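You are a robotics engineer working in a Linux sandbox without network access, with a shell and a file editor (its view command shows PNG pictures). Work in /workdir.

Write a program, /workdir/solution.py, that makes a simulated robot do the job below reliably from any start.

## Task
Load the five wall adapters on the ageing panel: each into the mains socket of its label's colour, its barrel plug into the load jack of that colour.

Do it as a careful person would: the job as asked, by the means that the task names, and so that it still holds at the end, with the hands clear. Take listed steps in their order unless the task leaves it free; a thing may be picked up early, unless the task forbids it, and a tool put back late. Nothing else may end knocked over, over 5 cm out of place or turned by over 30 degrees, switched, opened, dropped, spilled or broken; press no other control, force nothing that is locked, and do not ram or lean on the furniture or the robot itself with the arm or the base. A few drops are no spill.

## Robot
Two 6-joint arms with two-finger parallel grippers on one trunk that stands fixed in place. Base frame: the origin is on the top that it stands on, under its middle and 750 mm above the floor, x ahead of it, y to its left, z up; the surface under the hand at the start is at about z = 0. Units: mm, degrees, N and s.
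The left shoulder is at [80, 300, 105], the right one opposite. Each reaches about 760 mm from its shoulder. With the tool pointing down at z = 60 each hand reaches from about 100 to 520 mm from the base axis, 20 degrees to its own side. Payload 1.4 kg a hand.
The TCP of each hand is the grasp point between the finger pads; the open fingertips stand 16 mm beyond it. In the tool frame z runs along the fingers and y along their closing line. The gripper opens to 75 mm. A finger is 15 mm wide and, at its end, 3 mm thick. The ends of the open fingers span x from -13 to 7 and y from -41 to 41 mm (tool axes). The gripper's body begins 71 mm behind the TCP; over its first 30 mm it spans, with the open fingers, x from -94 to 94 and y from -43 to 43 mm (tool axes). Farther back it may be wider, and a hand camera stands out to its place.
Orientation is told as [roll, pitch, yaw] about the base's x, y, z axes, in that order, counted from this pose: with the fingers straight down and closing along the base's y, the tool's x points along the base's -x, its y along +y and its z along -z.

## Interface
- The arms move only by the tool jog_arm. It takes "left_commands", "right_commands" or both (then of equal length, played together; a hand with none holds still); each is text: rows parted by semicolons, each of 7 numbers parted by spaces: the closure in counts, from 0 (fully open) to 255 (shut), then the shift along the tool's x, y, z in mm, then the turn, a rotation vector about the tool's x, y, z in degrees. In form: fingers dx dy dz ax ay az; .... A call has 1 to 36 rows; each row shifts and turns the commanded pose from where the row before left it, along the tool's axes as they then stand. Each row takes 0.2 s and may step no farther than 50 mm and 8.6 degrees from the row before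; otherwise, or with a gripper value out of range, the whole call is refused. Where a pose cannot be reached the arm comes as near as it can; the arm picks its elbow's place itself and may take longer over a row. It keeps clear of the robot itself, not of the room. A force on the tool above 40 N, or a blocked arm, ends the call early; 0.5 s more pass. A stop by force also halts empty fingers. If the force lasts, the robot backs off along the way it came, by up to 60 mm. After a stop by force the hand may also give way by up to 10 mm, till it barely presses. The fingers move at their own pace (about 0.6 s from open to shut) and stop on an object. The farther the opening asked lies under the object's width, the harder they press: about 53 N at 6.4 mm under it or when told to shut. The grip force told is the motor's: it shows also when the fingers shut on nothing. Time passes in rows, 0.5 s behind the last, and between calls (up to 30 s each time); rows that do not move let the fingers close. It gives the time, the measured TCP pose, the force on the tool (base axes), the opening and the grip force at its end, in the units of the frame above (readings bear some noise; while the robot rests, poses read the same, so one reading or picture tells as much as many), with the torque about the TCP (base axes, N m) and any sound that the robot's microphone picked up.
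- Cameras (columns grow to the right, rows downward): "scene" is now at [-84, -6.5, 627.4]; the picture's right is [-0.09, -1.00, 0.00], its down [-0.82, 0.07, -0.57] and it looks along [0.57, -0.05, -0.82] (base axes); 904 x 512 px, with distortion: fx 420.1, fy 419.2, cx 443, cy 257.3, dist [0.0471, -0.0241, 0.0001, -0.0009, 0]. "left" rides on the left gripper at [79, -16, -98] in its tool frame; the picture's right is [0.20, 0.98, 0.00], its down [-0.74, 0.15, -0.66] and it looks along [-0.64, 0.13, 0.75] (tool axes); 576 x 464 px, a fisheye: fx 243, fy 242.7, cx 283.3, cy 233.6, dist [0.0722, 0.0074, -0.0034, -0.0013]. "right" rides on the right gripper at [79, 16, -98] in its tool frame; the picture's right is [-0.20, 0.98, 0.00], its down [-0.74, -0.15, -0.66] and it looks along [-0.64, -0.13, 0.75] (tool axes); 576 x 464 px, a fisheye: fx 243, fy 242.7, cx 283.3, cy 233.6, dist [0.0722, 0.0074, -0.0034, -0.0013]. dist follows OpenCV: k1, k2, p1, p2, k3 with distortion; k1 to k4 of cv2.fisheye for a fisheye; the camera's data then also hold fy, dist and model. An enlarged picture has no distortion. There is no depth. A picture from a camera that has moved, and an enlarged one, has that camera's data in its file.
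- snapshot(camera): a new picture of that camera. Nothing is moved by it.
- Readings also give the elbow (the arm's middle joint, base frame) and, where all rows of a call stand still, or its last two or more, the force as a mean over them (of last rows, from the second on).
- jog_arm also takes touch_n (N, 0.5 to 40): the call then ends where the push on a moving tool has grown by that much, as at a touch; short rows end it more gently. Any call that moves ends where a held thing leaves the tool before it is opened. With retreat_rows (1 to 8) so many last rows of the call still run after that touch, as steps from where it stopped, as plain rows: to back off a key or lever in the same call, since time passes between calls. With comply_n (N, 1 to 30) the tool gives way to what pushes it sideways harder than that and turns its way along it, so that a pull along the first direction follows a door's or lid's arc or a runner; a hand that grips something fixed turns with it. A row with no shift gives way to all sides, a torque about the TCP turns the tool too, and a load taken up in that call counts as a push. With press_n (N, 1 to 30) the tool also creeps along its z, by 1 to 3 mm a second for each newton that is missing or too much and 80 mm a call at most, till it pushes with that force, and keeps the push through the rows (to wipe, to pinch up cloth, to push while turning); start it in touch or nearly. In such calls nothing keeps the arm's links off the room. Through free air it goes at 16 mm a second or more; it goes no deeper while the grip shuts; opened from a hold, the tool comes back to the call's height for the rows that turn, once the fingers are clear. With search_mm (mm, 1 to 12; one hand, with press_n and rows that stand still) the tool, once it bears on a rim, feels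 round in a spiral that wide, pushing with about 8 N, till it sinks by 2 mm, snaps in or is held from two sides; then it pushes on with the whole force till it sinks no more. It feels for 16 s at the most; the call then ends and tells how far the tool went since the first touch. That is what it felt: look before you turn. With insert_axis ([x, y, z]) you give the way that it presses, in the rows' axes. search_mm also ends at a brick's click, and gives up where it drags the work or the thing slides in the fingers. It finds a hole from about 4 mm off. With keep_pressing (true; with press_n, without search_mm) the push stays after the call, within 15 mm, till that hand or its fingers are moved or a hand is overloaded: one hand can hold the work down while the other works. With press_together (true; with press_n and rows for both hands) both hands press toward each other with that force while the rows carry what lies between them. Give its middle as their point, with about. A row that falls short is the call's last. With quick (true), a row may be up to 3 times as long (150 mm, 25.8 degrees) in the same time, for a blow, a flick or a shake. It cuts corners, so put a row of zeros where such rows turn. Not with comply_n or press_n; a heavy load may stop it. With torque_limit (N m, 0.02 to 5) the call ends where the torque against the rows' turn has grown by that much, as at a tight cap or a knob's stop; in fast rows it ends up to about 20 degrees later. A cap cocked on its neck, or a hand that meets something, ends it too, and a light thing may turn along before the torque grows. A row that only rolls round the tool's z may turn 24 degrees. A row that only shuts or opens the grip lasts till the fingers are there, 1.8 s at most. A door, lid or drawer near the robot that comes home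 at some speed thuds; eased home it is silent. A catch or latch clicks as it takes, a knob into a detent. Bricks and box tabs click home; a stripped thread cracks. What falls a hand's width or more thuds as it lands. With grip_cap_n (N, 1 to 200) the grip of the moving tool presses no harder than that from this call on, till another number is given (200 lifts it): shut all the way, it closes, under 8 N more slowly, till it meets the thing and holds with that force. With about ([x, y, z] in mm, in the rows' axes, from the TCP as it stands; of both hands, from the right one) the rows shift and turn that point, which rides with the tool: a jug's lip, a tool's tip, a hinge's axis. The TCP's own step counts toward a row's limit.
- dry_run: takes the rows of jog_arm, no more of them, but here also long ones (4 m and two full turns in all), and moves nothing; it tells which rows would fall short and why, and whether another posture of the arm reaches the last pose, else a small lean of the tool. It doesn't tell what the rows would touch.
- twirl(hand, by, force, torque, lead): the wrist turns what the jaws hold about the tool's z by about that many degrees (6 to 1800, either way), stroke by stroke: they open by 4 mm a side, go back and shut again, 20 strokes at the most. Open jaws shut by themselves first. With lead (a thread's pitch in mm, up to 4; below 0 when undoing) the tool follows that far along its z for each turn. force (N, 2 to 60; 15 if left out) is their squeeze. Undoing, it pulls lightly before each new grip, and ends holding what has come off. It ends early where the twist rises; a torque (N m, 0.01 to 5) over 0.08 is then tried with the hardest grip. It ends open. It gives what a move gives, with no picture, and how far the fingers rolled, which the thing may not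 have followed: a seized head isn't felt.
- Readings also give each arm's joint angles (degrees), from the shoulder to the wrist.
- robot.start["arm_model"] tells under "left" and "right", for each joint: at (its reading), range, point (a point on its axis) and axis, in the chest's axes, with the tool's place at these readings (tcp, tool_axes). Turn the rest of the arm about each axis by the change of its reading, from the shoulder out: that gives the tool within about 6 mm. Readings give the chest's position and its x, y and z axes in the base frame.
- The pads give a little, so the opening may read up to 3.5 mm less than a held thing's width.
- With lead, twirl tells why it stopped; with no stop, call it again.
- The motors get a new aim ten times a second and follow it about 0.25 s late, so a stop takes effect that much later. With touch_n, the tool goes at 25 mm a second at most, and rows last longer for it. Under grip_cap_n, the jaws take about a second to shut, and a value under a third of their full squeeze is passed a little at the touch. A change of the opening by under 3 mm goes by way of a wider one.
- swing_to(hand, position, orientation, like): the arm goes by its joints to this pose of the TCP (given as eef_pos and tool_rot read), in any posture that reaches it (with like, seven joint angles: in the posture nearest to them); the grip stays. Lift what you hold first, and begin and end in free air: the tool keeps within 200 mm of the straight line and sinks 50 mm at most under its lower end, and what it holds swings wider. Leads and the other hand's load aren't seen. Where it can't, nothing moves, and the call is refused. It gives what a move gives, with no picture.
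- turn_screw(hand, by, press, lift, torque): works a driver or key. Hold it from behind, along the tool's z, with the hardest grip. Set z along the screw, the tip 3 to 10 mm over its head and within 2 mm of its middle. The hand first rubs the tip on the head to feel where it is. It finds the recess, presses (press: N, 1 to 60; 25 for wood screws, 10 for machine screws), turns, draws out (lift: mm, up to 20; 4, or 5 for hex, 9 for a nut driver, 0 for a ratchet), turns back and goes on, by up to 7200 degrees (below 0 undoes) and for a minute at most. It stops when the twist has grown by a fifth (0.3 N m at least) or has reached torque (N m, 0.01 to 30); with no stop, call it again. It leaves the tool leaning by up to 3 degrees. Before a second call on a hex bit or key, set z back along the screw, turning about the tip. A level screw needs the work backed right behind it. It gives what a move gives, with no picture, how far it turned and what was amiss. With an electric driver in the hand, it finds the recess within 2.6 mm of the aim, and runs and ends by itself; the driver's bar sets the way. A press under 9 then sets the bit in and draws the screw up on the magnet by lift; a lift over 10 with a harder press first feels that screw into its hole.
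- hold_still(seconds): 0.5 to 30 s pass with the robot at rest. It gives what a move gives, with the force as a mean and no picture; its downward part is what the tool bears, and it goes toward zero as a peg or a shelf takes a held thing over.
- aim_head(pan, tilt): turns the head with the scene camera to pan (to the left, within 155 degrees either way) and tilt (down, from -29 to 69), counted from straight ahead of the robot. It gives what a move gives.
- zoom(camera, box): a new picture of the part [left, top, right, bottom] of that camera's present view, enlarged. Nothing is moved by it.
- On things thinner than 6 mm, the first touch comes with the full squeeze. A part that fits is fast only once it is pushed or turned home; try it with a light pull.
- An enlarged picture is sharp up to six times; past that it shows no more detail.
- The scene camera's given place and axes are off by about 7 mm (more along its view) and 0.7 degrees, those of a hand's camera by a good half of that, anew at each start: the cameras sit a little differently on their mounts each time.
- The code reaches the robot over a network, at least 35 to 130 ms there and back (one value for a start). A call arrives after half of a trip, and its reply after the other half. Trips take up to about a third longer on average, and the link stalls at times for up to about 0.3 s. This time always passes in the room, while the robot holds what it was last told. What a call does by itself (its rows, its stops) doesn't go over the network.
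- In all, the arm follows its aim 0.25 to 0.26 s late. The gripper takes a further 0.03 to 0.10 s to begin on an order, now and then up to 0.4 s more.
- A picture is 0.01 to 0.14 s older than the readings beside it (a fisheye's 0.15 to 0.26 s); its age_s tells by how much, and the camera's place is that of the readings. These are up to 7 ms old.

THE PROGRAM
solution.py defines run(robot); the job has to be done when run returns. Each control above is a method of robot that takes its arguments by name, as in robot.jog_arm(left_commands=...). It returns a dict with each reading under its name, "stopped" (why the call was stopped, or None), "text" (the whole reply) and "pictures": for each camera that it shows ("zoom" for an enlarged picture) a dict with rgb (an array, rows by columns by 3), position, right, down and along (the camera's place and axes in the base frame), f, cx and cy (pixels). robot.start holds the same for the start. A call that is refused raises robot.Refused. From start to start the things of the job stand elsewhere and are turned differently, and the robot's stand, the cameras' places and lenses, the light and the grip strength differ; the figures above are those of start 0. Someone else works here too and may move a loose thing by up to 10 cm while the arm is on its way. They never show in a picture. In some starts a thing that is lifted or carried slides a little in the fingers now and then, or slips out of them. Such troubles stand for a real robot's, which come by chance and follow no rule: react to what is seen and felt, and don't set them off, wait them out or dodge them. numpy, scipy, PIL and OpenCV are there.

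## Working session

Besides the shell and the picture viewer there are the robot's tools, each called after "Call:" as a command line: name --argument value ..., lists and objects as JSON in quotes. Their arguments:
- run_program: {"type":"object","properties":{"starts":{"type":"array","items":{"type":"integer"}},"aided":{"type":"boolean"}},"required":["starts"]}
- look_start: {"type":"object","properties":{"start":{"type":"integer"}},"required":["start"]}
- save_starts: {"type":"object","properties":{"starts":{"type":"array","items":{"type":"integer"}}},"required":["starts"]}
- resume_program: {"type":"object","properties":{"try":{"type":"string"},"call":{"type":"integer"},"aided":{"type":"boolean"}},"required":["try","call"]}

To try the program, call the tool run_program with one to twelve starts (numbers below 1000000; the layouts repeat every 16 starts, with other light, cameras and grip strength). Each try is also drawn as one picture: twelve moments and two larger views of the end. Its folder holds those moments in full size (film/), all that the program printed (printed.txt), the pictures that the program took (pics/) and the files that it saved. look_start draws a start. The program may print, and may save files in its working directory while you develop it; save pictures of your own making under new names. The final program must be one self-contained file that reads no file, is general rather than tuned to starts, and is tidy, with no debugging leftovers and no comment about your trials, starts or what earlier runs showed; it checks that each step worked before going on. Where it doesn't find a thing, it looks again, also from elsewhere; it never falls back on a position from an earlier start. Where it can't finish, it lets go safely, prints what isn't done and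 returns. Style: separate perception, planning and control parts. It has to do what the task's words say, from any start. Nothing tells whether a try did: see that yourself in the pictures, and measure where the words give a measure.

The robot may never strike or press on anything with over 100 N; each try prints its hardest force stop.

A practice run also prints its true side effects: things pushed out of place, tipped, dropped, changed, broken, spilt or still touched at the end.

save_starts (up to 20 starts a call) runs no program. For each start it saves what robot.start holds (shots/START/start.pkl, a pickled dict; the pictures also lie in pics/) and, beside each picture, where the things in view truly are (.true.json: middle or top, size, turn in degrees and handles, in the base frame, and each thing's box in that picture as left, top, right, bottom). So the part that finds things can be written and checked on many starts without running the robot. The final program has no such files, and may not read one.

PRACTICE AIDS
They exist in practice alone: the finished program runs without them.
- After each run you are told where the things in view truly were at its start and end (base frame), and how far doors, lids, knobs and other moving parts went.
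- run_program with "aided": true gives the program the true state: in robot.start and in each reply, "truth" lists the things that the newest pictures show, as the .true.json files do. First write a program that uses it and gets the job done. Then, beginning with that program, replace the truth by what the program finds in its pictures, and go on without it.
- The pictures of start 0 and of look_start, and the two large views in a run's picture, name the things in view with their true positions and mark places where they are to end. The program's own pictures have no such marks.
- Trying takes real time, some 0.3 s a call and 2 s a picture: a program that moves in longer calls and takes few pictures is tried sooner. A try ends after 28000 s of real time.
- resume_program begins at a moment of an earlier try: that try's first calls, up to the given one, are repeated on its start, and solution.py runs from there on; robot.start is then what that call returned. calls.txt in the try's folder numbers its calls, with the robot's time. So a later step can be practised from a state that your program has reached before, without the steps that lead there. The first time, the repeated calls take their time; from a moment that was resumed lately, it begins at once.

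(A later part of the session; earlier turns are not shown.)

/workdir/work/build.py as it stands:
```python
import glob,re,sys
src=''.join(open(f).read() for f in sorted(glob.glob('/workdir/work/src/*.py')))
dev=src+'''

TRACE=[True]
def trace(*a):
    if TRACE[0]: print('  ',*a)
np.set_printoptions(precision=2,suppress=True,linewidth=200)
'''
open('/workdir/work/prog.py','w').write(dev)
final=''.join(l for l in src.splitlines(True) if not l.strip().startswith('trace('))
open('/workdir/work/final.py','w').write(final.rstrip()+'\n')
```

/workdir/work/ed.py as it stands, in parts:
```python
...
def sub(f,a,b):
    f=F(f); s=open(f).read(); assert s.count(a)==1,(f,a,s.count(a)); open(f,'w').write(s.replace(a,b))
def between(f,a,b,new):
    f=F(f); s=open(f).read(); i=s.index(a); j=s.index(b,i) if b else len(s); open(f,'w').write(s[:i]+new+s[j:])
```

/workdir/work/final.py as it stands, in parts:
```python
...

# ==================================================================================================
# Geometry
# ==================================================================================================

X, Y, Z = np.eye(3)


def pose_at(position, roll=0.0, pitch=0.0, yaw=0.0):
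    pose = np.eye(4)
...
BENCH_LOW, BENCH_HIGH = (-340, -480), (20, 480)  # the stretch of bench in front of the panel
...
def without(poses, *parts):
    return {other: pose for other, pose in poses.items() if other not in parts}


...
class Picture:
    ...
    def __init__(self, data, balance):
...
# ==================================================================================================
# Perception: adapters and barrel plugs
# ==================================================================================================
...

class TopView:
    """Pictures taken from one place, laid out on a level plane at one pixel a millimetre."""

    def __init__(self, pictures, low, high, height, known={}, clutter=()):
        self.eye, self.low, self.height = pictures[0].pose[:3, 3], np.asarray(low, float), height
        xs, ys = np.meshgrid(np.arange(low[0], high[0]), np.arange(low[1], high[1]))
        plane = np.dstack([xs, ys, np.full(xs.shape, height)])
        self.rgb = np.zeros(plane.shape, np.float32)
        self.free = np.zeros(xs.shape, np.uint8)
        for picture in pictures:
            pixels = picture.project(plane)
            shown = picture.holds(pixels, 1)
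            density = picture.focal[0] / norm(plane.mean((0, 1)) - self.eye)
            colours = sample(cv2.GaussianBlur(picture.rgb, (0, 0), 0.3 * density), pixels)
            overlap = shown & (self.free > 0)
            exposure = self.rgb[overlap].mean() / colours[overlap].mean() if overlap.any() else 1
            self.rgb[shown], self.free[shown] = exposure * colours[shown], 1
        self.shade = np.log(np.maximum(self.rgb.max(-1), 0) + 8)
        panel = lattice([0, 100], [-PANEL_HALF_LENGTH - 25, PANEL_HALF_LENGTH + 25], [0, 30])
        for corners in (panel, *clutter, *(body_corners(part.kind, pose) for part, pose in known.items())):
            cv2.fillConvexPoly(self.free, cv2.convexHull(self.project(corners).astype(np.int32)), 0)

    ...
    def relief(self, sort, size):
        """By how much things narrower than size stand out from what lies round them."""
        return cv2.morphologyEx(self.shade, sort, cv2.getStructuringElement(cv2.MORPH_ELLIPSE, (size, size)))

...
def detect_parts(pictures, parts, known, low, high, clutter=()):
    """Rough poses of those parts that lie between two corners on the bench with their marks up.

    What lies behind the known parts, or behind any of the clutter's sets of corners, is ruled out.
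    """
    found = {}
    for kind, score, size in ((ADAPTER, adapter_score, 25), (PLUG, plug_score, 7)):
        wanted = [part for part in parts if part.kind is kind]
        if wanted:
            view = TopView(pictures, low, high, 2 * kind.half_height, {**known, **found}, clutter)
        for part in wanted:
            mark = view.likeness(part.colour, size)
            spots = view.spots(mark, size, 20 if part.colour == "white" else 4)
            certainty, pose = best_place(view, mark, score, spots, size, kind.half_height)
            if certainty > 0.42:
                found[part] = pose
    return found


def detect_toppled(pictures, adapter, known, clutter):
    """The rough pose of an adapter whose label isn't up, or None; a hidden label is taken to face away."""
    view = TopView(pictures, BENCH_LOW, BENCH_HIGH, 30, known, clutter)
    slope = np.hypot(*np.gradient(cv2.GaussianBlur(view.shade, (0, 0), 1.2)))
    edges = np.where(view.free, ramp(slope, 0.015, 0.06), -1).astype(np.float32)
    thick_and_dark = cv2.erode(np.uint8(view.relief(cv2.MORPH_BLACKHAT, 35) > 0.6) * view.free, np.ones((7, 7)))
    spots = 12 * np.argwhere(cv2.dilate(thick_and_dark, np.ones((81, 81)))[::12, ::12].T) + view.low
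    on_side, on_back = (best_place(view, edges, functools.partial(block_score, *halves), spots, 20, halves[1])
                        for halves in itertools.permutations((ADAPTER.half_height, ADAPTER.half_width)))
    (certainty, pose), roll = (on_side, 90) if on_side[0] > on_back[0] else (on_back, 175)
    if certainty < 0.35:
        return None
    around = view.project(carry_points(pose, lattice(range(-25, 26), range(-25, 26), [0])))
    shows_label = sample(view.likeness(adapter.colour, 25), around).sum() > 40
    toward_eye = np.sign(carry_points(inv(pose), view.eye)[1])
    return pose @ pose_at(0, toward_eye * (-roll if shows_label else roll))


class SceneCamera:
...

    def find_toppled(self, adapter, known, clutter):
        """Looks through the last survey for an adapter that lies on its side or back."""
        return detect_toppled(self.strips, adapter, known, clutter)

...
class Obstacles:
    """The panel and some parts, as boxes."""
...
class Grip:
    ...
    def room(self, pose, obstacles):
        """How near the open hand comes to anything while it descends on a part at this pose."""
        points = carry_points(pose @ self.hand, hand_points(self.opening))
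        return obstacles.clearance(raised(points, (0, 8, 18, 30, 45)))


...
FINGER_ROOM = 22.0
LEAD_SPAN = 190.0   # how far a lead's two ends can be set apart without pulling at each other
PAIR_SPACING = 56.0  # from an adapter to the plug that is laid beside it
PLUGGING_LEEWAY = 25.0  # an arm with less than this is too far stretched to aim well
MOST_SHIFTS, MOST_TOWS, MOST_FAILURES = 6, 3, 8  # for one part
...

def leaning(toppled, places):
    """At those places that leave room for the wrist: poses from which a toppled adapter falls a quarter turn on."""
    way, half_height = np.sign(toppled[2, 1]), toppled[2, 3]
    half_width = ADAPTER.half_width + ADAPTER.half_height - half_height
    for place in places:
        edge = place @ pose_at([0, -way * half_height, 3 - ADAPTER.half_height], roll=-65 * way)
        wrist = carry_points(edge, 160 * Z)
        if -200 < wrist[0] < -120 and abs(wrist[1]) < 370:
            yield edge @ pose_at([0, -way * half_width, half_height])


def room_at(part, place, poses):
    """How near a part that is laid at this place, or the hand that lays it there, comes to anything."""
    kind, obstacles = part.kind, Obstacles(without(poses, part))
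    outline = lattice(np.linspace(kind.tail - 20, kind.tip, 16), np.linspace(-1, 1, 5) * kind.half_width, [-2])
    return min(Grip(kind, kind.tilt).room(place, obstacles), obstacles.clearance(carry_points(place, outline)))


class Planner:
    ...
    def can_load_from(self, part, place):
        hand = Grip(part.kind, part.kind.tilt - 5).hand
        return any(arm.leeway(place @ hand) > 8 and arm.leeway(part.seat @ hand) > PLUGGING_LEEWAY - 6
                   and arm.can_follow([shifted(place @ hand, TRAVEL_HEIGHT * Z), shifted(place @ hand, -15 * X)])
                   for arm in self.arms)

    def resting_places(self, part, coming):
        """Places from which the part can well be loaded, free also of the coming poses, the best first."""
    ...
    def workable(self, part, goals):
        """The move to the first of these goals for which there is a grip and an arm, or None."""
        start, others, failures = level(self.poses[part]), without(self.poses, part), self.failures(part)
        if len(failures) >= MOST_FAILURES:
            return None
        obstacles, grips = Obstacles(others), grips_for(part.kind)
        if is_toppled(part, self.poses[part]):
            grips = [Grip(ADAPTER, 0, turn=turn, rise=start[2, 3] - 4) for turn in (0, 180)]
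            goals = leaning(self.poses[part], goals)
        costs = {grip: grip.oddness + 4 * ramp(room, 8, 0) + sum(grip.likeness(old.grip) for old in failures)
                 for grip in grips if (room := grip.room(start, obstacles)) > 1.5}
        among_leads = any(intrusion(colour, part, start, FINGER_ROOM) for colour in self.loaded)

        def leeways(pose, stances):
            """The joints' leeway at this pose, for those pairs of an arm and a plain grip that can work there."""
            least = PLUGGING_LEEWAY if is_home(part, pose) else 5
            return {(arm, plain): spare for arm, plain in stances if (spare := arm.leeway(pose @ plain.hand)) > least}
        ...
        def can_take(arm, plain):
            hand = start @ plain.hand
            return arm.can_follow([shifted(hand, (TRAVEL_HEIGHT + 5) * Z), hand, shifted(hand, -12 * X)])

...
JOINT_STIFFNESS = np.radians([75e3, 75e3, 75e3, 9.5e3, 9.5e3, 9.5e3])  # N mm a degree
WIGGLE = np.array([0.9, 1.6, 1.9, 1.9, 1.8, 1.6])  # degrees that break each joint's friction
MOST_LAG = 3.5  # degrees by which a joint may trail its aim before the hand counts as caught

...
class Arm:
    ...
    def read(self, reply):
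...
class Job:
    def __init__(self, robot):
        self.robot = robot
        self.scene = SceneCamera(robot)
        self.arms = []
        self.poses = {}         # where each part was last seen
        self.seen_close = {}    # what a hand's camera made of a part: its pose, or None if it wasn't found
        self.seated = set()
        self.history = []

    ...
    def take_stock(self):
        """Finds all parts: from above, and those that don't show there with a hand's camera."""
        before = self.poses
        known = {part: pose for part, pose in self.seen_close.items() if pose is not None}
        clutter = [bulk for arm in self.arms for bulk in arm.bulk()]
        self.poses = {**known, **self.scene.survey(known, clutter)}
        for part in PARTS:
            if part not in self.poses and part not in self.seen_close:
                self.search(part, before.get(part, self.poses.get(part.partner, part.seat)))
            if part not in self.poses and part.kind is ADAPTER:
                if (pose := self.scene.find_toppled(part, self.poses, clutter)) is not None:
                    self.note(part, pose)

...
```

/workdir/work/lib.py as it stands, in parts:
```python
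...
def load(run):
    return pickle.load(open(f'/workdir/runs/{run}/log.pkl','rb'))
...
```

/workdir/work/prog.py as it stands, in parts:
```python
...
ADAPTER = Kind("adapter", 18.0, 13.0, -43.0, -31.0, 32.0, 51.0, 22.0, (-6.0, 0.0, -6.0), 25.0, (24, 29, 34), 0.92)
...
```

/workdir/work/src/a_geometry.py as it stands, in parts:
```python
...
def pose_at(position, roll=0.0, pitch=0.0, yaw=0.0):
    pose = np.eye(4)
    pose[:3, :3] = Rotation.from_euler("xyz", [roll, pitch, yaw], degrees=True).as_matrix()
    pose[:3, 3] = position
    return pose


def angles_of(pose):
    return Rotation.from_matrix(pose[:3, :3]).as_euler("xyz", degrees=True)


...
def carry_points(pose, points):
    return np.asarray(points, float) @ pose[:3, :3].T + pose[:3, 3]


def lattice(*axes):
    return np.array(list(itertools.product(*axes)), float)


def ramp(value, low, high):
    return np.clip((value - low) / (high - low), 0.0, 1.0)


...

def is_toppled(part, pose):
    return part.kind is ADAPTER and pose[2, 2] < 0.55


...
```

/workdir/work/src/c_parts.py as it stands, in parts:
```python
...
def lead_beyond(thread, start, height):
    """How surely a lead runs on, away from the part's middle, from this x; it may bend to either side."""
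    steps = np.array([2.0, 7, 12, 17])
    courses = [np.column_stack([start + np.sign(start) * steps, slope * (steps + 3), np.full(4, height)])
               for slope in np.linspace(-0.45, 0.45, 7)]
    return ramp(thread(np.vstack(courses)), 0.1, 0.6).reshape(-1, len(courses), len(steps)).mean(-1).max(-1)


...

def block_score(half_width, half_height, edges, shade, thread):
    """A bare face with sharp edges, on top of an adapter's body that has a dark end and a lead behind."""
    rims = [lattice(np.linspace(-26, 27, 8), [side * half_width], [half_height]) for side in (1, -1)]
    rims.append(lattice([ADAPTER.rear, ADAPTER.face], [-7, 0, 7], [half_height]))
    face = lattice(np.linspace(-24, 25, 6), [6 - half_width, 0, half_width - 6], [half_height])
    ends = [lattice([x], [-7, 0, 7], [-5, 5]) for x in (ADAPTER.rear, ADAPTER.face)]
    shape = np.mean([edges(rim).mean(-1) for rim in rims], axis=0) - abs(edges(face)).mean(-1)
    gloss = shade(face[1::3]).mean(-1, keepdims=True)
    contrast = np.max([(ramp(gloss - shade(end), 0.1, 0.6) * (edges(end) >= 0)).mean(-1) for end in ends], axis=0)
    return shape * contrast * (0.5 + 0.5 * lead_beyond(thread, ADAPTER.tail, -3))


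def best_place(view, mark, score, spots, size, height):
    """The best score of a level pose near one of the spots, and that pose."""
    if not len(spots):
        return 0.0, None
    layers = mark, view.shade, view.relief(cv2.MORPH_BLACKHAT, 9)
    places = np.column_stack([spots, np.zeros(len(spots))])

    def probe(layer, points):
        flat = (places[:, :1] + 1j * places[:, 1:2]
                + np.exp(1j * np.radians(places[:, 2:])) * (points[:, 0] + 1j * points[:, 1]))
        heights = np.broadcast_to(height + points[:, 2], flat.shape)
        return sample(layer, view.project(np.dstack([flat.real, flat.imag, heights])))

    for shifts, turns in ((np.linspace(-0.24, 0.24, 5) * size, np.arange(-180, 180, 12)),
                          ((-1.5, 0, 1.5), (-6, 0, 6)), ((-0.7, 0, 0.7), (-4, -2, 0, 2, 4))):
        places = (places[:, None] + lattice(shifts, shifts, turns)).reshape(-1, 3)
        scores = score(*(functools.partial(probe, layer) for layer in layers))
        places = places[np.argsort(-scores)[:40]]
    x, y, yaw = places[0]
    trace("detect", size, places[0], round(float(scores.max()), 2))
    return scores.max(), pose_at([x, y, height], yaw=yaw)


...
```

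```bash
cd /workdir/work; cat dev_solution.py proxy.py sm.sh mv.sh shows.py; ls ../runs/035_start19 ../runs/035_start19/pics | head -20
```

```text
import sys; sys.path.insert(0,'/workdir/work')
import proxy,prog,shutil,random,os
DROPS=float(open('/workdir/work/drops.txt').read())
def run(robot):
    shutil.copy('/workdir/work/prog.py','prog_used.py')
    if robot.start['time']>1:
        init=prog.Worker.__init__; ready=prog.Job.get_ready
        def parked(s,*a): init(s,*a); s.park()
        def seeded(s):
            ready(s); T=s.robot.snapshot(camera='scene')['truth']
            for p in prog.PARTS:
                t=[t for t in T if p.colour in t['name'] and p.kind.name in t['name'] and 'lead' not in t['name']]
                if t and t[0]['centre'][2]>38 and t[0]['centre'][0]>395: s.note(p,p.seat)
        prog.Worker.__init__=parked; prog.Job.get_ready=seeded
    elif DROPS<0:
        import numpy as np
        ready=prog.Job.get_ready; rnd=random.Random(robot.start['left_eef_pos'][0]+robot.start['pictures']['scene']['f'])
        def toppling(s):
            ready(s)
            if np.median(robot.start['pictures']['right']['rgb'])>200: return
            for colour,times in zip(rnd.sample(prog.COLOURS,2),(1,2)):
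                p=prog.Part(colour,prog.ADAPTER); way=rnd.choice((-90,90))
                for k in range(times):
                    s.take_stock()
                    if p not in s.poses: break
                    s.note(p,prog.level(s.poses[p])@prog.pose_at(0,way)); prog.trace('NOTE z',s.poses[p][2,3]); pl=s.planner(); m=pl.shift(p,pl.resting_places(p,{}))
                    prog.trace('NOTE TOPPLING',colour,way,bool(m))
                    if m: s.attempt(m); s.history.clear()
                    else: s.seen_close.clear()
                for k in range(4):
                    s.take_stock()
                    if p not in s.poses or not prog.is_toppled(p,s.poses[p]): break
                    pl=s.planner(); m=pl.shift(p,pl.resting_places(p,{}))
                    if m: s.attempt(m)
                s.history.clear()
            prog.MOST_STEPS=0
        prog.Job.get_ready=toppling
    elif DROPS:
        red=[t for t in robot.start['truth'] if t['name']=='red-label wall adapter'][0]['centre']
        if all(abs(red[0]-x)+abs(red[1]-y)>4 for x,y in ((301,196),(336,88))):
            rnd=random.Random(red[1]); carry=prog.Worker.carry; rows=prog.Worker.rows; left=[6]; due=[None]
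            def carry2(s,*a):
                due[0]=rnd.randint(6,26) if left[0] and rnd.random()<DROPS else None
                try: carry(s,*a)
                finally: due[0]=None
            def rows2(s,path):
                r,p=rows(s,path)
                if due[0] is not None:
                    if due[0]<len(r):
                        k=max(0,min(due[0],len(r)-2)); c=str(round(255*(1-(s.width+10)/75)))
                        r[k:]=[c+x[x.index(' '):] for x in r[k:]]; due[0]=None; left[0]-=1; prog.trace('NOTE DROP at z',round(s.load[2,3]))
                    else: due[0]-=len(r)
                return r,p
            prog.Worker.carry=carry2; prog.Worker.rows=rows2
    proxy.wrap(robot,prog.run)
import pickle,time,traceback,builtins,copy,re
MOST=[1300]
class Enough(BaseException): pass
class Proxy:
    def __init__(s,robot):
        st=robot.start
        for c in ('scene','left','right'):
            if c not in st['pictures']: st['pictures'][c]=robot.snapshot(camera=c)['pictures'][c]
        if 'arm_model' not in st: st['arm_model']=pickle.load(open('/workdir/shots/0/start.pkl','rb'))['arm_model']
        s._r=robot; s.start=robot.start; s.Refused=robot.Refused; s.log=[('start',{},s._slim(robot.start))]; s.truth={}; s.last=robot.start
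    def _slim(s,r):
        r=dict(r); r['pictures']={c:{k:v for k,v in p.items() if k!='rgb'} for c,p in r['pictures'].items()}; return r
    def __getattr__(s,n):
        f=getattr(s._r,n)
        def g(**kw):
            if len(s.log)>MOST[0]: raise Enough()
            try: r=f(**kw)
            except Exception as e:
                s.log.append((n,kw,{'refused':str(e),'pictures':{}})); s.trace('REFUSED',n,e); raise
            s.log.append((n,kw,s._slim(r)))
            if 'time' in r:
                s.last=r
                odd=[l for l in r['text'].split('\n') if not l.startswith(('time','left_','right_','left joints','right joints','chest','head','stops so far'))]
                if odd: s.trace('TEXT',odd)
            if r['pictures']:
                for t in r.get('truth') or []: s.truth[t['name']]=t
            return r
        return g
    def save(s): pickle.dump(s.log,open('log.pkl','wb'))
def wrap(robot,fn):
    import prog
    p=Proxy(robot); t=time.time(); f=open('trace.txt','w')
    def trace(*a):
        if isinstance(a[0],str) and a[0]=='@': p.log[-1][2].setdefault('kept',[]).append(copy.deepcopy(a[1:])); return
        builtins.print(re.sub(r'\[ ','[',re.sub(' +',' ',' '.join(map(str,(f'[{len(p.log)-1}]',)+a)))),file=f,flush=True)
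    def pr(*a): trace('PRINT',*a); str(a[0]).startswith('Setback') or builtins.print(str(a[0])[:90] if str(a[0]).startswith('Not') else a[0])
    prog.trace=p.trace=trace; prog.print=pr
    try: fn(p)
    except Enough: pr('cut off')
    except Exception: pr(traceback.format_exc())
    finally: p.save(); print(f'real {time.time()-t:.0f}s cpu {time.process_time():.0f}s calls {len(p.log)}')
#!/bin/bash
# the odd parts of runs: lines round anything that isn't a plain move
for r in "$@"; do echo "== $r"; grep "MOVE\|PRINT\|TEXT\|MISSING \['\|REFUSED\|NOTE" ../runs/$r/trace.txt | grep -v "TEXT \['heard: snap'\]\|arm was blocked\|All five" | grep -B1 -A${A:-0} --no-group-separator -v MOVE | sed 's/barrel //; s/\.0 / /g; s/\. / /g; s/\.\]/]/g; s/MOVE //; s/the commanded pose is now the measured one//; s/array//g; s/PRINT Setback: the//; s/NOTE //' | cut -c1-130 | head -${N:-22}; done
#!/bin/bash
# mv.sh run from : moves and notes from a call on
grep "MOVE\|NOTE\|PRINT\|TEXT" ../runs/$1/trace.txt | grep -v "TEXT \['heard: snap'\]\|arm was blocked" | awk -v f=${2:-0} '{n=substr($1,2)+0; if(n>=f)print}' | sed 's/barrel //; s/\.0 / /g; s/\. / /g; s/\.\]/]/g; s/MOVE //; s/array//g; s/\(\.[0-9]\)[0-9]*//g; s/PRINT Setback: the//; s/NOTE //' | cut -c1-110 | head -${N:-30}
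# shows.py cols height run:call,call ... ; t prefix = top view of the survey at or before the call
import sys,os; from lib import *; import mont
from prog import *
cols=int(sys.argv[1]); h=int(sys.argv[2]); ims=[];lab=[]
for a in sys.argv[3:]:
    run,cs=a.split(':'); short=run; run=glob.glob('/workdir/runs/%03d_start%s'%(int(run.split('.')[0]),run.split('.')[1]))[0].split('/')[-1]; log=load(run)
    have=[n for n in range(1,len(log)) if log[n][2]['pictures']]
    for c in cs.split(','):
        if c[0]=='t':
            c,*yy=c[1:].split('@'); y=int(yy[0]) if yy else 0; w=175 if yy else 420
            n,kept=[(n,k) for n in have if n<=int(c) for k in log[n][2].get('kept',[]) if k[0]=='survey'][-1]
            ps=[Picture(data(run,i,log),kept[2]).seen_from(kept[1]) for i in(n-2,n,n-1)]
            v=TopView(ps,(-270,y-w),(30,y+w),15); im=np.ascontiguousarray(bgr(255*(np.maximum(v.rgb,0)/255)**.7).transpose(1,0,2)[::-1,::-1])
        else:
            n=max(n for n in have if n<=int(c)); im=(255*(cv2.imread(pfile(run,n,log))/255)**.7).astype(np.uint8)
        ims.append(im); lab.append(f'{short} {n}')
if os.path.exists('a.png'): os.remove('a.png')
mont.mont(ims,'a.png',cols,h,lab)
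../runs/035_start19:
calls.txt
film
film.png
log.pkl
pics
printed.txt
prog_used.py
solution.py
trace.txt

../runs/035_start19/pics:
000_left.json
000_left.png
000_right.json
000_right.png
000_scene.json
000_scene.png
003_scene.json
003_scene.png
```

```bash
cd /workdir/work; awk '{n=substr($1,2)+0; if(n>=160 && n<=175)print}' ../runs/035_start19/trace.txt | cut -c1-150 | head -40; echo; awk '{n=substr($1,2)+0; if(n>=226)print}' ../runs/035_start20/trace.txt | cut -c1-150 | head -40; cat ../runs/035_start20/printed.txt | tail -20; python3 shows.py 2 420 35.19:t175@-100 35.20:t260@0
```

```text
[161] fix 174 0.54
[161] look right [-0.55 -0.15 0.28 0.03 0.07 0.07]
[162] sag [-0.07 -0.26 0.06 0.09 -0.01 0.11]
[163] NOTE shut 25.1
[171] detect 25 [-80.3 178.8 14. ] 0.99
[171] detect 25 [-78. 300. 0.] 0.96
[171] detect 25 [-142.5 -92. 2. ] 0.85
[171] detect 25 [-130.7 -202. 0. ] 0.93
[171] detect 25 [-126. 21.5 32. ] 0.9
[171] detect 7 [-55.34 123.48 12. ] 0.87
[171] detect 7 [-68.5 238.32 -6. ] 0.89
[171] detect 7 [-126.82 -148.18 8. ] 0.78
[171] detect 7 [-86.96 -305.66 12. ] 0.87
[171] detect 7 [-87.16 -23.68 32. ] 0.82
[171] MISSING []
[171] PRINT Not plugged in: red adapter, yellow adapter, green adapter, blue adapter, white adapter, red barrel plug, yellow barrel plug, green barrel

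[227] fix 183 0.42
[227] look right [-0.95 -0.33 0.49 0.14 -0.03 0. ]
[228] sag [0.04 -0.04 -0.22 -0.03 0.06 0.1 ]
[229] NOTE shut 25.4
[237] detect 25 [-135.8 151.8 22. ] 0.95
[237] detect 25 [-128.7 253. 10. ] 0.99
[237] detect 25 [-193.8 -65. 0. ] 0.87
[237] detect 25 [-141.7 -254.7 -4. ] 0.98
[237] detect 25 [-156.8 38.7 2. ] 0.91
[237] detect 7 [-105.52 86.36 20. ] 0.84
[237] detect 7 [-108.04 196.12 8. ] 0.86
[237] detect 7 [-129.66 -145.52 10. ] 0.82
[237] detect 7 [-138.52 -310.5 -6. ] 0.85
[237] detect 7 [-113.18 -30.36 -2. ] 0.85
[237] MISSING []
[237] PRINT Not plugged in: red adapter, yellow adapter, green adapter, blue adapter, white adapter, red barrel plug, yellow barrel plug, green barrel
Not plugged in: red adapter, yellow adapter, green adapter, blue adapter, white adapter, r
real 418s cpu 31s calls 238
```

View /workdir/work/a.png

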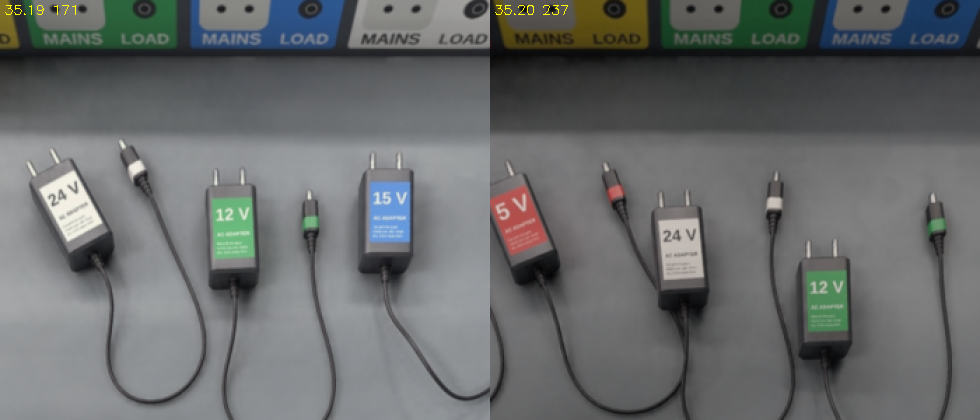

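```bash
cd /workdir/work; python3 - <<'E'
from lib import *
for run,col in (('035_start19','blue'),('035_start20','green')):
    log=load(run)
    last=None
    for n,(name,kw,r) in enumerate(log):
        for t in r.get('truth') or []:
            if col in t['name'] and 'wall adapter' in t['name'] and 'lead' not in t['name'] and 'plug' not in t['name']:
                s={k:v for k,v in t.items() if k not in('box','name','boxes')}
                k=str([round(x/5) for x in t['centre']])
                if k!=last: print(run,n,s); last=k
E
```

```text
035_start19 0 {'centre': [321.0, -202.0, 13.0], 'size': [36.0, 26.0, 93.0], 'yaw': -79.0, 'tilt': 90, 'foot_top_z': [0.0, 26.0]}
035_start19 98 {'centre': [298.0, -159.0, 22.0], 'size': [36.0, 26.0, 93.0], 'yaw': -90.0, 'tilt': 90, 'foot_top_z': [0.0, 44.0]}
035_start19 99 {'centre': [298.0, -153.0, 22.0], 'size': [36.0, 26.0, 93.0], 'yaw': -88.0, 'tilt': 90, 'foot_top_z': [0.0, 44.0]}
035_start19 100 {'centre': [298.0, -169.0, 18.0], 'size': [36.0, 26.0, 93.0], 'yaw': -175.0, 'tilt': 90, 'foot_top_z': [0.0, 36.0]}
035_start19 163 {'centre': [299.0, -167.0, 19.0], 'size': [36.0, 26.0, 93.0], 'yaw': -85.0, 'tilt': 90, 'foot_top_z': [0.0, 37.0]}
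035_start19 164 {'centre': [301.0, -141.0, 20.0], 'size': [36.0, 26.0, 93.0], 'yaw': 90.0, 'tilt': 90, 'foot_top_z': [0.0, 40.0]}
035_start19 165 {'centre': [301.0, -143.0, 19.0], 'size': [36.0, 26.0, 93.0], 'yaw': 90.0, 'tilt': 90, 'foot_top_z': [0.0, 38.0]}
035_start19 166 {'centre': [301.0, -151.0, 13.0], 'size': [36.0, 26.0, 93.0], 'yaw': 90.0, 'tilt': 90, 'foot_top_z': [0.0, 26.0]}
035_start20 0 {'centre': [276.0, -144.0, 13.0], 'size': [36.0, 26.0, 93.0], 'yaw': -76.0, 'tilt': 90, 'foot_top_z': [0.0, 26.0]}
035_start20 132 {'centre': [277.0, -154.0, 13.0], 'size': [36.0, 26.0, 93.0], 'yaw': -78.0, 'tilt': 90, 'foot_top_z': [0.0, 26.0]}
035_start20 155 {'centre': [273.0, -121.0, 22.0], 'size': [36.0, 26.0, 93.0], 'yaw': -90.0, 'tilt': 90, 'foot_top_z': [0.0, 44.0]}
035_start20 157 {'centre': [273.0, -133.0, 18.0], 'size': [36.0, 26.0, 93.0], 'yaw': -175.0, 'tilt': 90, 'foot_top_z': [0.0, 36.0]}
035_start20 229 {'centre': [273.0, -132.0, 18.0], 'size': [36.0, 26.0, 93.0], 'yaw': -89.0, 'tilt': 90, 'foot_top_z': [0.0, 37.0]}
035_start20 230 {'centre': [238.0, -104.0, 21.0], 'size': [36.0, 26.0, 93.0], 'yaw': 90.0, 'tilt': 88, 'foot_top_z': [-1.0, 42.0]}
035_start20 232 {'centre': [238.0, -114.0, 13.0], 'size': [36.0, 26.0, 93.0], 'yaw': 92.0, 'tilt': 90, 'foot_top_z': [0.0, 26.0]}
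```

```bash
cd /workdir/work; cp -r src src_v6; cat t_top.py | head -30; python3 - <<'E'
from ed import *
between('c_','def block_score(','def best_place(','''def flank_score(edges, shade, thread):
    """The bare, sharp-edged flank of an adapter on its side, which has a dark end and a lead behind."""
    half_width, top = ADAPTER.half_height, ADAPTER.half_width
    rims = [lattice(np.linspace(-26, 27, 8), [side * half_width], [top]) for side in (1, -1)]
    rims.append(lattice([ADAPTER.rear, ADAPTER.face], [-7, 0, 7], [top]))
    flank = lattice(np.linspace(-24, 25, 6), [-7, 0, 7], [top])
    ends = [lattice([x], [-7, 0, 7], [-5, 5]) for x in (ADAPTER.rear, ADAPTER.face)]
    shape = np.mean([edges(rim).mean(-1) for rim in rims], axis=0) - abs(edges(flank)).mean(-1)
    gloss = shade(flank[1::3]).mean(-1, keepdims=True)
    contrast = np.max([(ramp(gloss - shade(end), 0.1, 0.6) * (edges(end) >= 0)).mean(-1) for end in ends], axis=0)
    return shape * contrast * (0.5 + 0.5 * lead_beyond(thread, ADAPTER.tail, -3))


''')
E
cat ed.py; grep -n "def flank_score" -A14 src/c_parts.py | tail -6
```

```text
from prog import *; from lib import *; import prog,sys,time
prog.Kind.good_fit=0
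out=[]; prog.trace=lambda *a: out.append(a)
for run,lo in(('023_start18',550),('023_start19',0),('016_start20',0),('023_start75',0)):
    log=load(run)
    S=[(n,k) for n,l in enumerate(log) for k in l[2].get('kept',[]) if k[0]=='survey' and n>lo]
    for n,k in S[:9:4]:
        ps=[Picture(data(run,i,log),k[2]).seen_from(k[1]) for i in(n-2,n-1,n)]
        known={Part(p.colour,ADAPTER if p.kind.name=='adapter' else PLUG):v for p,v in k[3].items()}
        known.update(detect_parts(ps,[p for p in PARTS if p not in known],known,BENCH_LOW,BENCH_HIGH,k[4]))
        out.clear(); t=time.time(); p=detect_toppled(ps,Part('yellow',ADAPTER),known,k[4])
        print(run,n,len(known),*[f'{o[2]} {o[3]}' for o in out],None if p is None else angles_of(p).round(),'%.1fs'%(time.time()-t))
import glob
def F(f): return glob.glob(f'/workdir/work/src/{f}*')[0]
def sub(f,a,b):
    f=F(f); s=open(f).read(); assert s.count(a)==1,(f,a,s.count(a)); open(f,'w').write(s.replace(a,b))
def between(f,a,b,new):
    f=F(f); s=open(f).read(); i=s.index(a); j=s.index(b,i) if b else len(s); open(f,'w').write(s[:i]+new+s[j:])
204-    contrast = np.max([(ramp(gloss - shade(end), 0.1, 0.6) * (edges(end) >= 0)).mean(-1) for end in ends], axis=0)
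205-    return shape * contrast * (0.5 + 0.5 * lead_beyond(thread, ADAPTER.tail, -3))
206-
207-
208-def best_place(view, mark, score, spots, size, height):
209-    """The best score of a level pose near one of the spots, and that pose."""
```

```bash
cd /workdir/work; python3 - <<'E'
from ed import *
between('c_','def detect_toppled(',None,'''def detect_toppled(pictures, known, clutter):
    """The rough pose of an adapter that lies on its side, or None."""
    view = TopView(pictures, BENCH_LOW, BENCH_HIGH, 30, known, clutter)
    slope = np.hypot(*np.gradient(cv2.GaussianBlur(view.shade, (0, 0), 1.2)))
    edges = np.where(view.free, ramp(slope, 0.015, 0.06), -1).astype(np.float32)
    thick_and_dark = cv2.erode(np.uint8(view.relief(cv2.MORPH_BLACKHAT, 35) > 0.6) * view.free, np.ones((7, 7)))
    spots = 12 * np.argwhere(cv2.dilate(thick_and_dark, np.ones((81, 81)))[::12, ::12].T) + view.low
    certainty, pose = best_place(view, edges, flank_score, spots, 20, ADAPTER.half_width)
    trace("NOTE toppled", None if pose is None else (pose[:2, 3], angles_of(pose)[2]), int(100 * certainty))
    return pose @ pose_at(0, roll=90) if certainty > 0.38 else None


''')
sub('d_','''    def find_toppled(self, adapter, known, clutter):
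        """Looks through the last survey for an adapter that lies on its side or back."""
        return detect_toppled(self.strips, adapter, known, clutter)''','''    def find_toppled(self, known, clutter):
        """Looks through the last survey for an adapter that lies on its side."""
        return detect_toppled(self.strips, known, clutter)''')
sub('h_','self.scene.find_toppled(part, self.poses, clutter)','self.scene.find_toppled(self.poses, clutter)')
between('e_','def leaning(','def room_at(','''def leaning(places):
    """At those places that leave room for the wrist: poses from which an adapter on its side falls flat."""
    for place in places:
        for way in (1, -1):
            pivot = place @ pose_at([0, -way * ADAPTER.half_width, 3 - ADAPTER.half_height], roll=-65 * way)
            wrist = carry_points(pivot, 160 * Z)
            if -200 < wrist[0] < -120 and abs(wrist[1]) < 370:
                yield pivot @ pose_at([0, -way * ADAPTER.half_height, ADAPTER.half_width])


''')
sub('e_','goals = leaning(self.poses[part], goals)','goals = leaning(goals)')
sub('e_','rise=start[2, 3] - 4)','rise=ADAPTER.half_width - 4)')
sub('c_','def __init__(self, pictures, low, high, height, known={}, clutter=()):','def __init__(self, pictures, low, high, height, known, clutter):')
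sub('a_','''def is_toppled(part, pose):
''','''def is_toppled(part, pose):
    """Whether an adapter lies on its side; its two broad faces are alike."""
''')
E
python3 build.py; sed -i "s/detect_toppled(ps,Part('yellow',ADAPTER),known,k\[4\])/detect_toppled(ps,known,k[4])/; s/\*\[f'{o\[2\]} {o\[3\]}' for o in out\]/out[0][2:]/" t_top.py; python3 t_top.py; echo 0 > drops.txt
```

```text
023_start18 556 9 (array([-160.,  380.,   36.]), 0.63) [90.  0. 36.] 3.2s
023_start18 1029 9 (array([-160.,  380.,   36.]), 0.62) [90.  0. 36.] 3.5s
023_start19 36 10 (array([-114.2,  448.1,    6. ]), 0.28) None 1.7s
023_start19 190 10 (array([-114.2,  448.1,    6. ]), 0.28) None 1.8s
023_start19 332 10 (array([-117. ,  447.2,    4. ]), 0.29) None 1.8s
016_start20 34 10 (array([-105. ,  450.4,    8. ]), 0.29) None 2.4s
016_start20 198 10 (array([-105. ,  450.4,    8. ]), 0.28) None 2.3s
016_start20 343 10 (array([-202.3, -172.6, -152. ]), 0.44) [  90.    0. -152.] 3.7s
023_start75 36 10 (array([-140.1, -187.9,   30. ]), 0.39) [90.  0. 30.] 1.5s
023_start75 173 10 (array([-113.5,  447.9, -174. ]), 0.27) None 1.9s
023_start75 297 10 (array([-135.8, -199.2,   46. ]), 0.39) [90.  0. 46.] 2.0s
```

```bash
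cd /workdir/work; python3 - <<'E'
from ed import *
sub('c_','certainty > 0.38','certainty > LEAST_CERTAINTY')
sub('c_','certainty > 0.42','certainty > LEAST_CERTAINTY')
sub('c_','''class TopView:''','''# ==================================================================================================
# Perception: finding the parts on the bench
# ==================================================================================================

LEAST_CERTAINTY = 0.42


class TopView:''')
sub('c_','# Perception: adapters and barrel plugs','# Perception: the exact pose of an adapter or a barrel plug')
E
python3 build.py; awk 'length>120{print FILENAME":"FNR": "length": "$0}' final.py; python3 -m pyflakes final.py 2>&1 | head; python3 - <<'E'
import ast,re,collections
s=open('/workdir/work/final.py').read(); t=ast.parse(s)
names=set()
for n in ast.walk(t):
    if isinstance(n,(ast.FunctionDef,ast.ClassDef)): names.add(n.name)
    if isinstance(n,ast.Name) and isinstance(n.ctx,ast.Store): names.add(n.id)
    if isinstance(n,ast.Attribute) and isinstance(n.ctx,ast.Store): names.add(n.attr)
print([n for n in names if len(re.findall(r'\b'+n+r'\b',s))<2])
for f in ast.walk(t):
    if isinstance(f,ast.FunctionDef):
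        loads={n.id for n in ast.walk(f) if isinstance(n,ast.Name) and isinstance(n.ctx,ast.Load)}
        st={n.id for n in ast.walk(f) if isinstance(n,ast.Name) and isinstance(n.ctx,ast.Store)}|{a.arg for a in f.args.args}
        if st-loads-{'_','self'}: print(f.name,st-loads-{'_','self'})
E
cat build.py; wc -l final.py
```

```text
final.py:396: 122:     for shifts, turns in ((np.arange(-200, 201, 10), np.arange(-12, 13, 3)), (np.arange(-12, 13, 3), np.arange(-3, 3.1))):
final.py:1020: 124:                 away = (place for place in self.resting_places(other, {}) if grip.room(pose, Obstacles({other: place})) > 8)
final.py:1068: 121:                     and room_at(part, place, without(self.poses, part.partner)) > 8 and self.can_load_from(part, place)):
final.py:1130: 126:                        if grip.room(goal, obstacles) > 2 and grip.room(goal, Obstacles({})) > 5 and can_take(arm, grip.plain))
python3.13: No module named pyflakes
['__str__', 'run']
import glob,re,sys
src=''.join(open(f).read() for f in sorted(glob.glob('/workdir/work/src/*.py')))
dev=src+'''

TRACE=[True]
def trace(*a):
    if TRACE[0]: print('  ',*a)
np.set_printoptions(precision=2,suppress=True,linewidth=200)
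'''
open('/workdir/work/prog.py','w').write(dev)
final=''.join(l for l in src.splitlines(True) if not l.strip().startswith('trace('))
open('/workdir/work/final.py','w').write(final.rstrip()+'\n')
1843 final.py
```

```bash
cd /workdir/work; python3 - <<'E'
from ed import *
sub('b_','''    for shifts, turns in ((np.arange(-200, 201, 10), np.arange(-12, 13, 3)), (np.arange(-12, 13, 3), np.arange(-3, 3.1))):''','''    for shifts, turns in ((np.arange(-200, 201, 10), np.arange(-12, 13, 3)),
                          (np.arange(-12, 13, 3), np.arange(-3, 3.1))):''')
sub('e_','''                away = (place for place in self.resting_places(other, {}) if grip.room(pose, Obstacles({other: place})) > 8)''','''                away = (place for place in self.resting_places(other, {})
                        if grip.room(pose, Obstacles({other: place})) > 8)''')
sub('e_','''                    and room_at(part, place, without(self.poses, part.partner)) > 8 and self.can_load_from(part, place)):''','''                    and room_at(part, place, without(self.poses, part.partner)) > 8
                    and self.can_load_from(part, place)):''')
sub('e_','''                       if grip.room(goal, obstacles) > 2 and grip.room(goal, Obstacles({})) > 5 and can_take(arm, grip.plain))''','''                       if grip.room(goal, obstacles) > 2 and grip.room(goal, Obstacles({})) > 5
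                       and can_take(arm, grip.plain))''')
sub('e_','''LEAD_SPAN = 190.0   # how far a lead's two ends can be set apart without pulling at each other
PAIR_SPACING = 56.0  # from an adapter to the plug that is laid beside it
''','''LEAD_SPAN = 190.0       # how far a lead's two ends can be set apart without pulling at each other
PAIR_SPACING = 56.0     # from an adapter to the plug that is laid beside it
''')
sub('f_','''WIGGLE = np.array([0.9, 1.6, 1.9, 1.9, 1.8, 1.6])  # degrees that break each joint's friction
MOST_LAG''','''WIGGLE = np.array([0.9, 1.6, 1.9, 1.9, 1.8, 1.6])                      # degrees that break each joint's friction
MOST_LAG''')
sub('h_','''        self.poses = {}         # where each part was last seen
        self.seen_close = {}    # what''','''        self.poses = {}       # where each part was last seen
        self.seen_close = {}  # what''')
E
python3 build.py; awk 'length>120' final.py; diff ../solution.py dev_solution.py && echo same; cat drops.txt
```

```text
same
0
```

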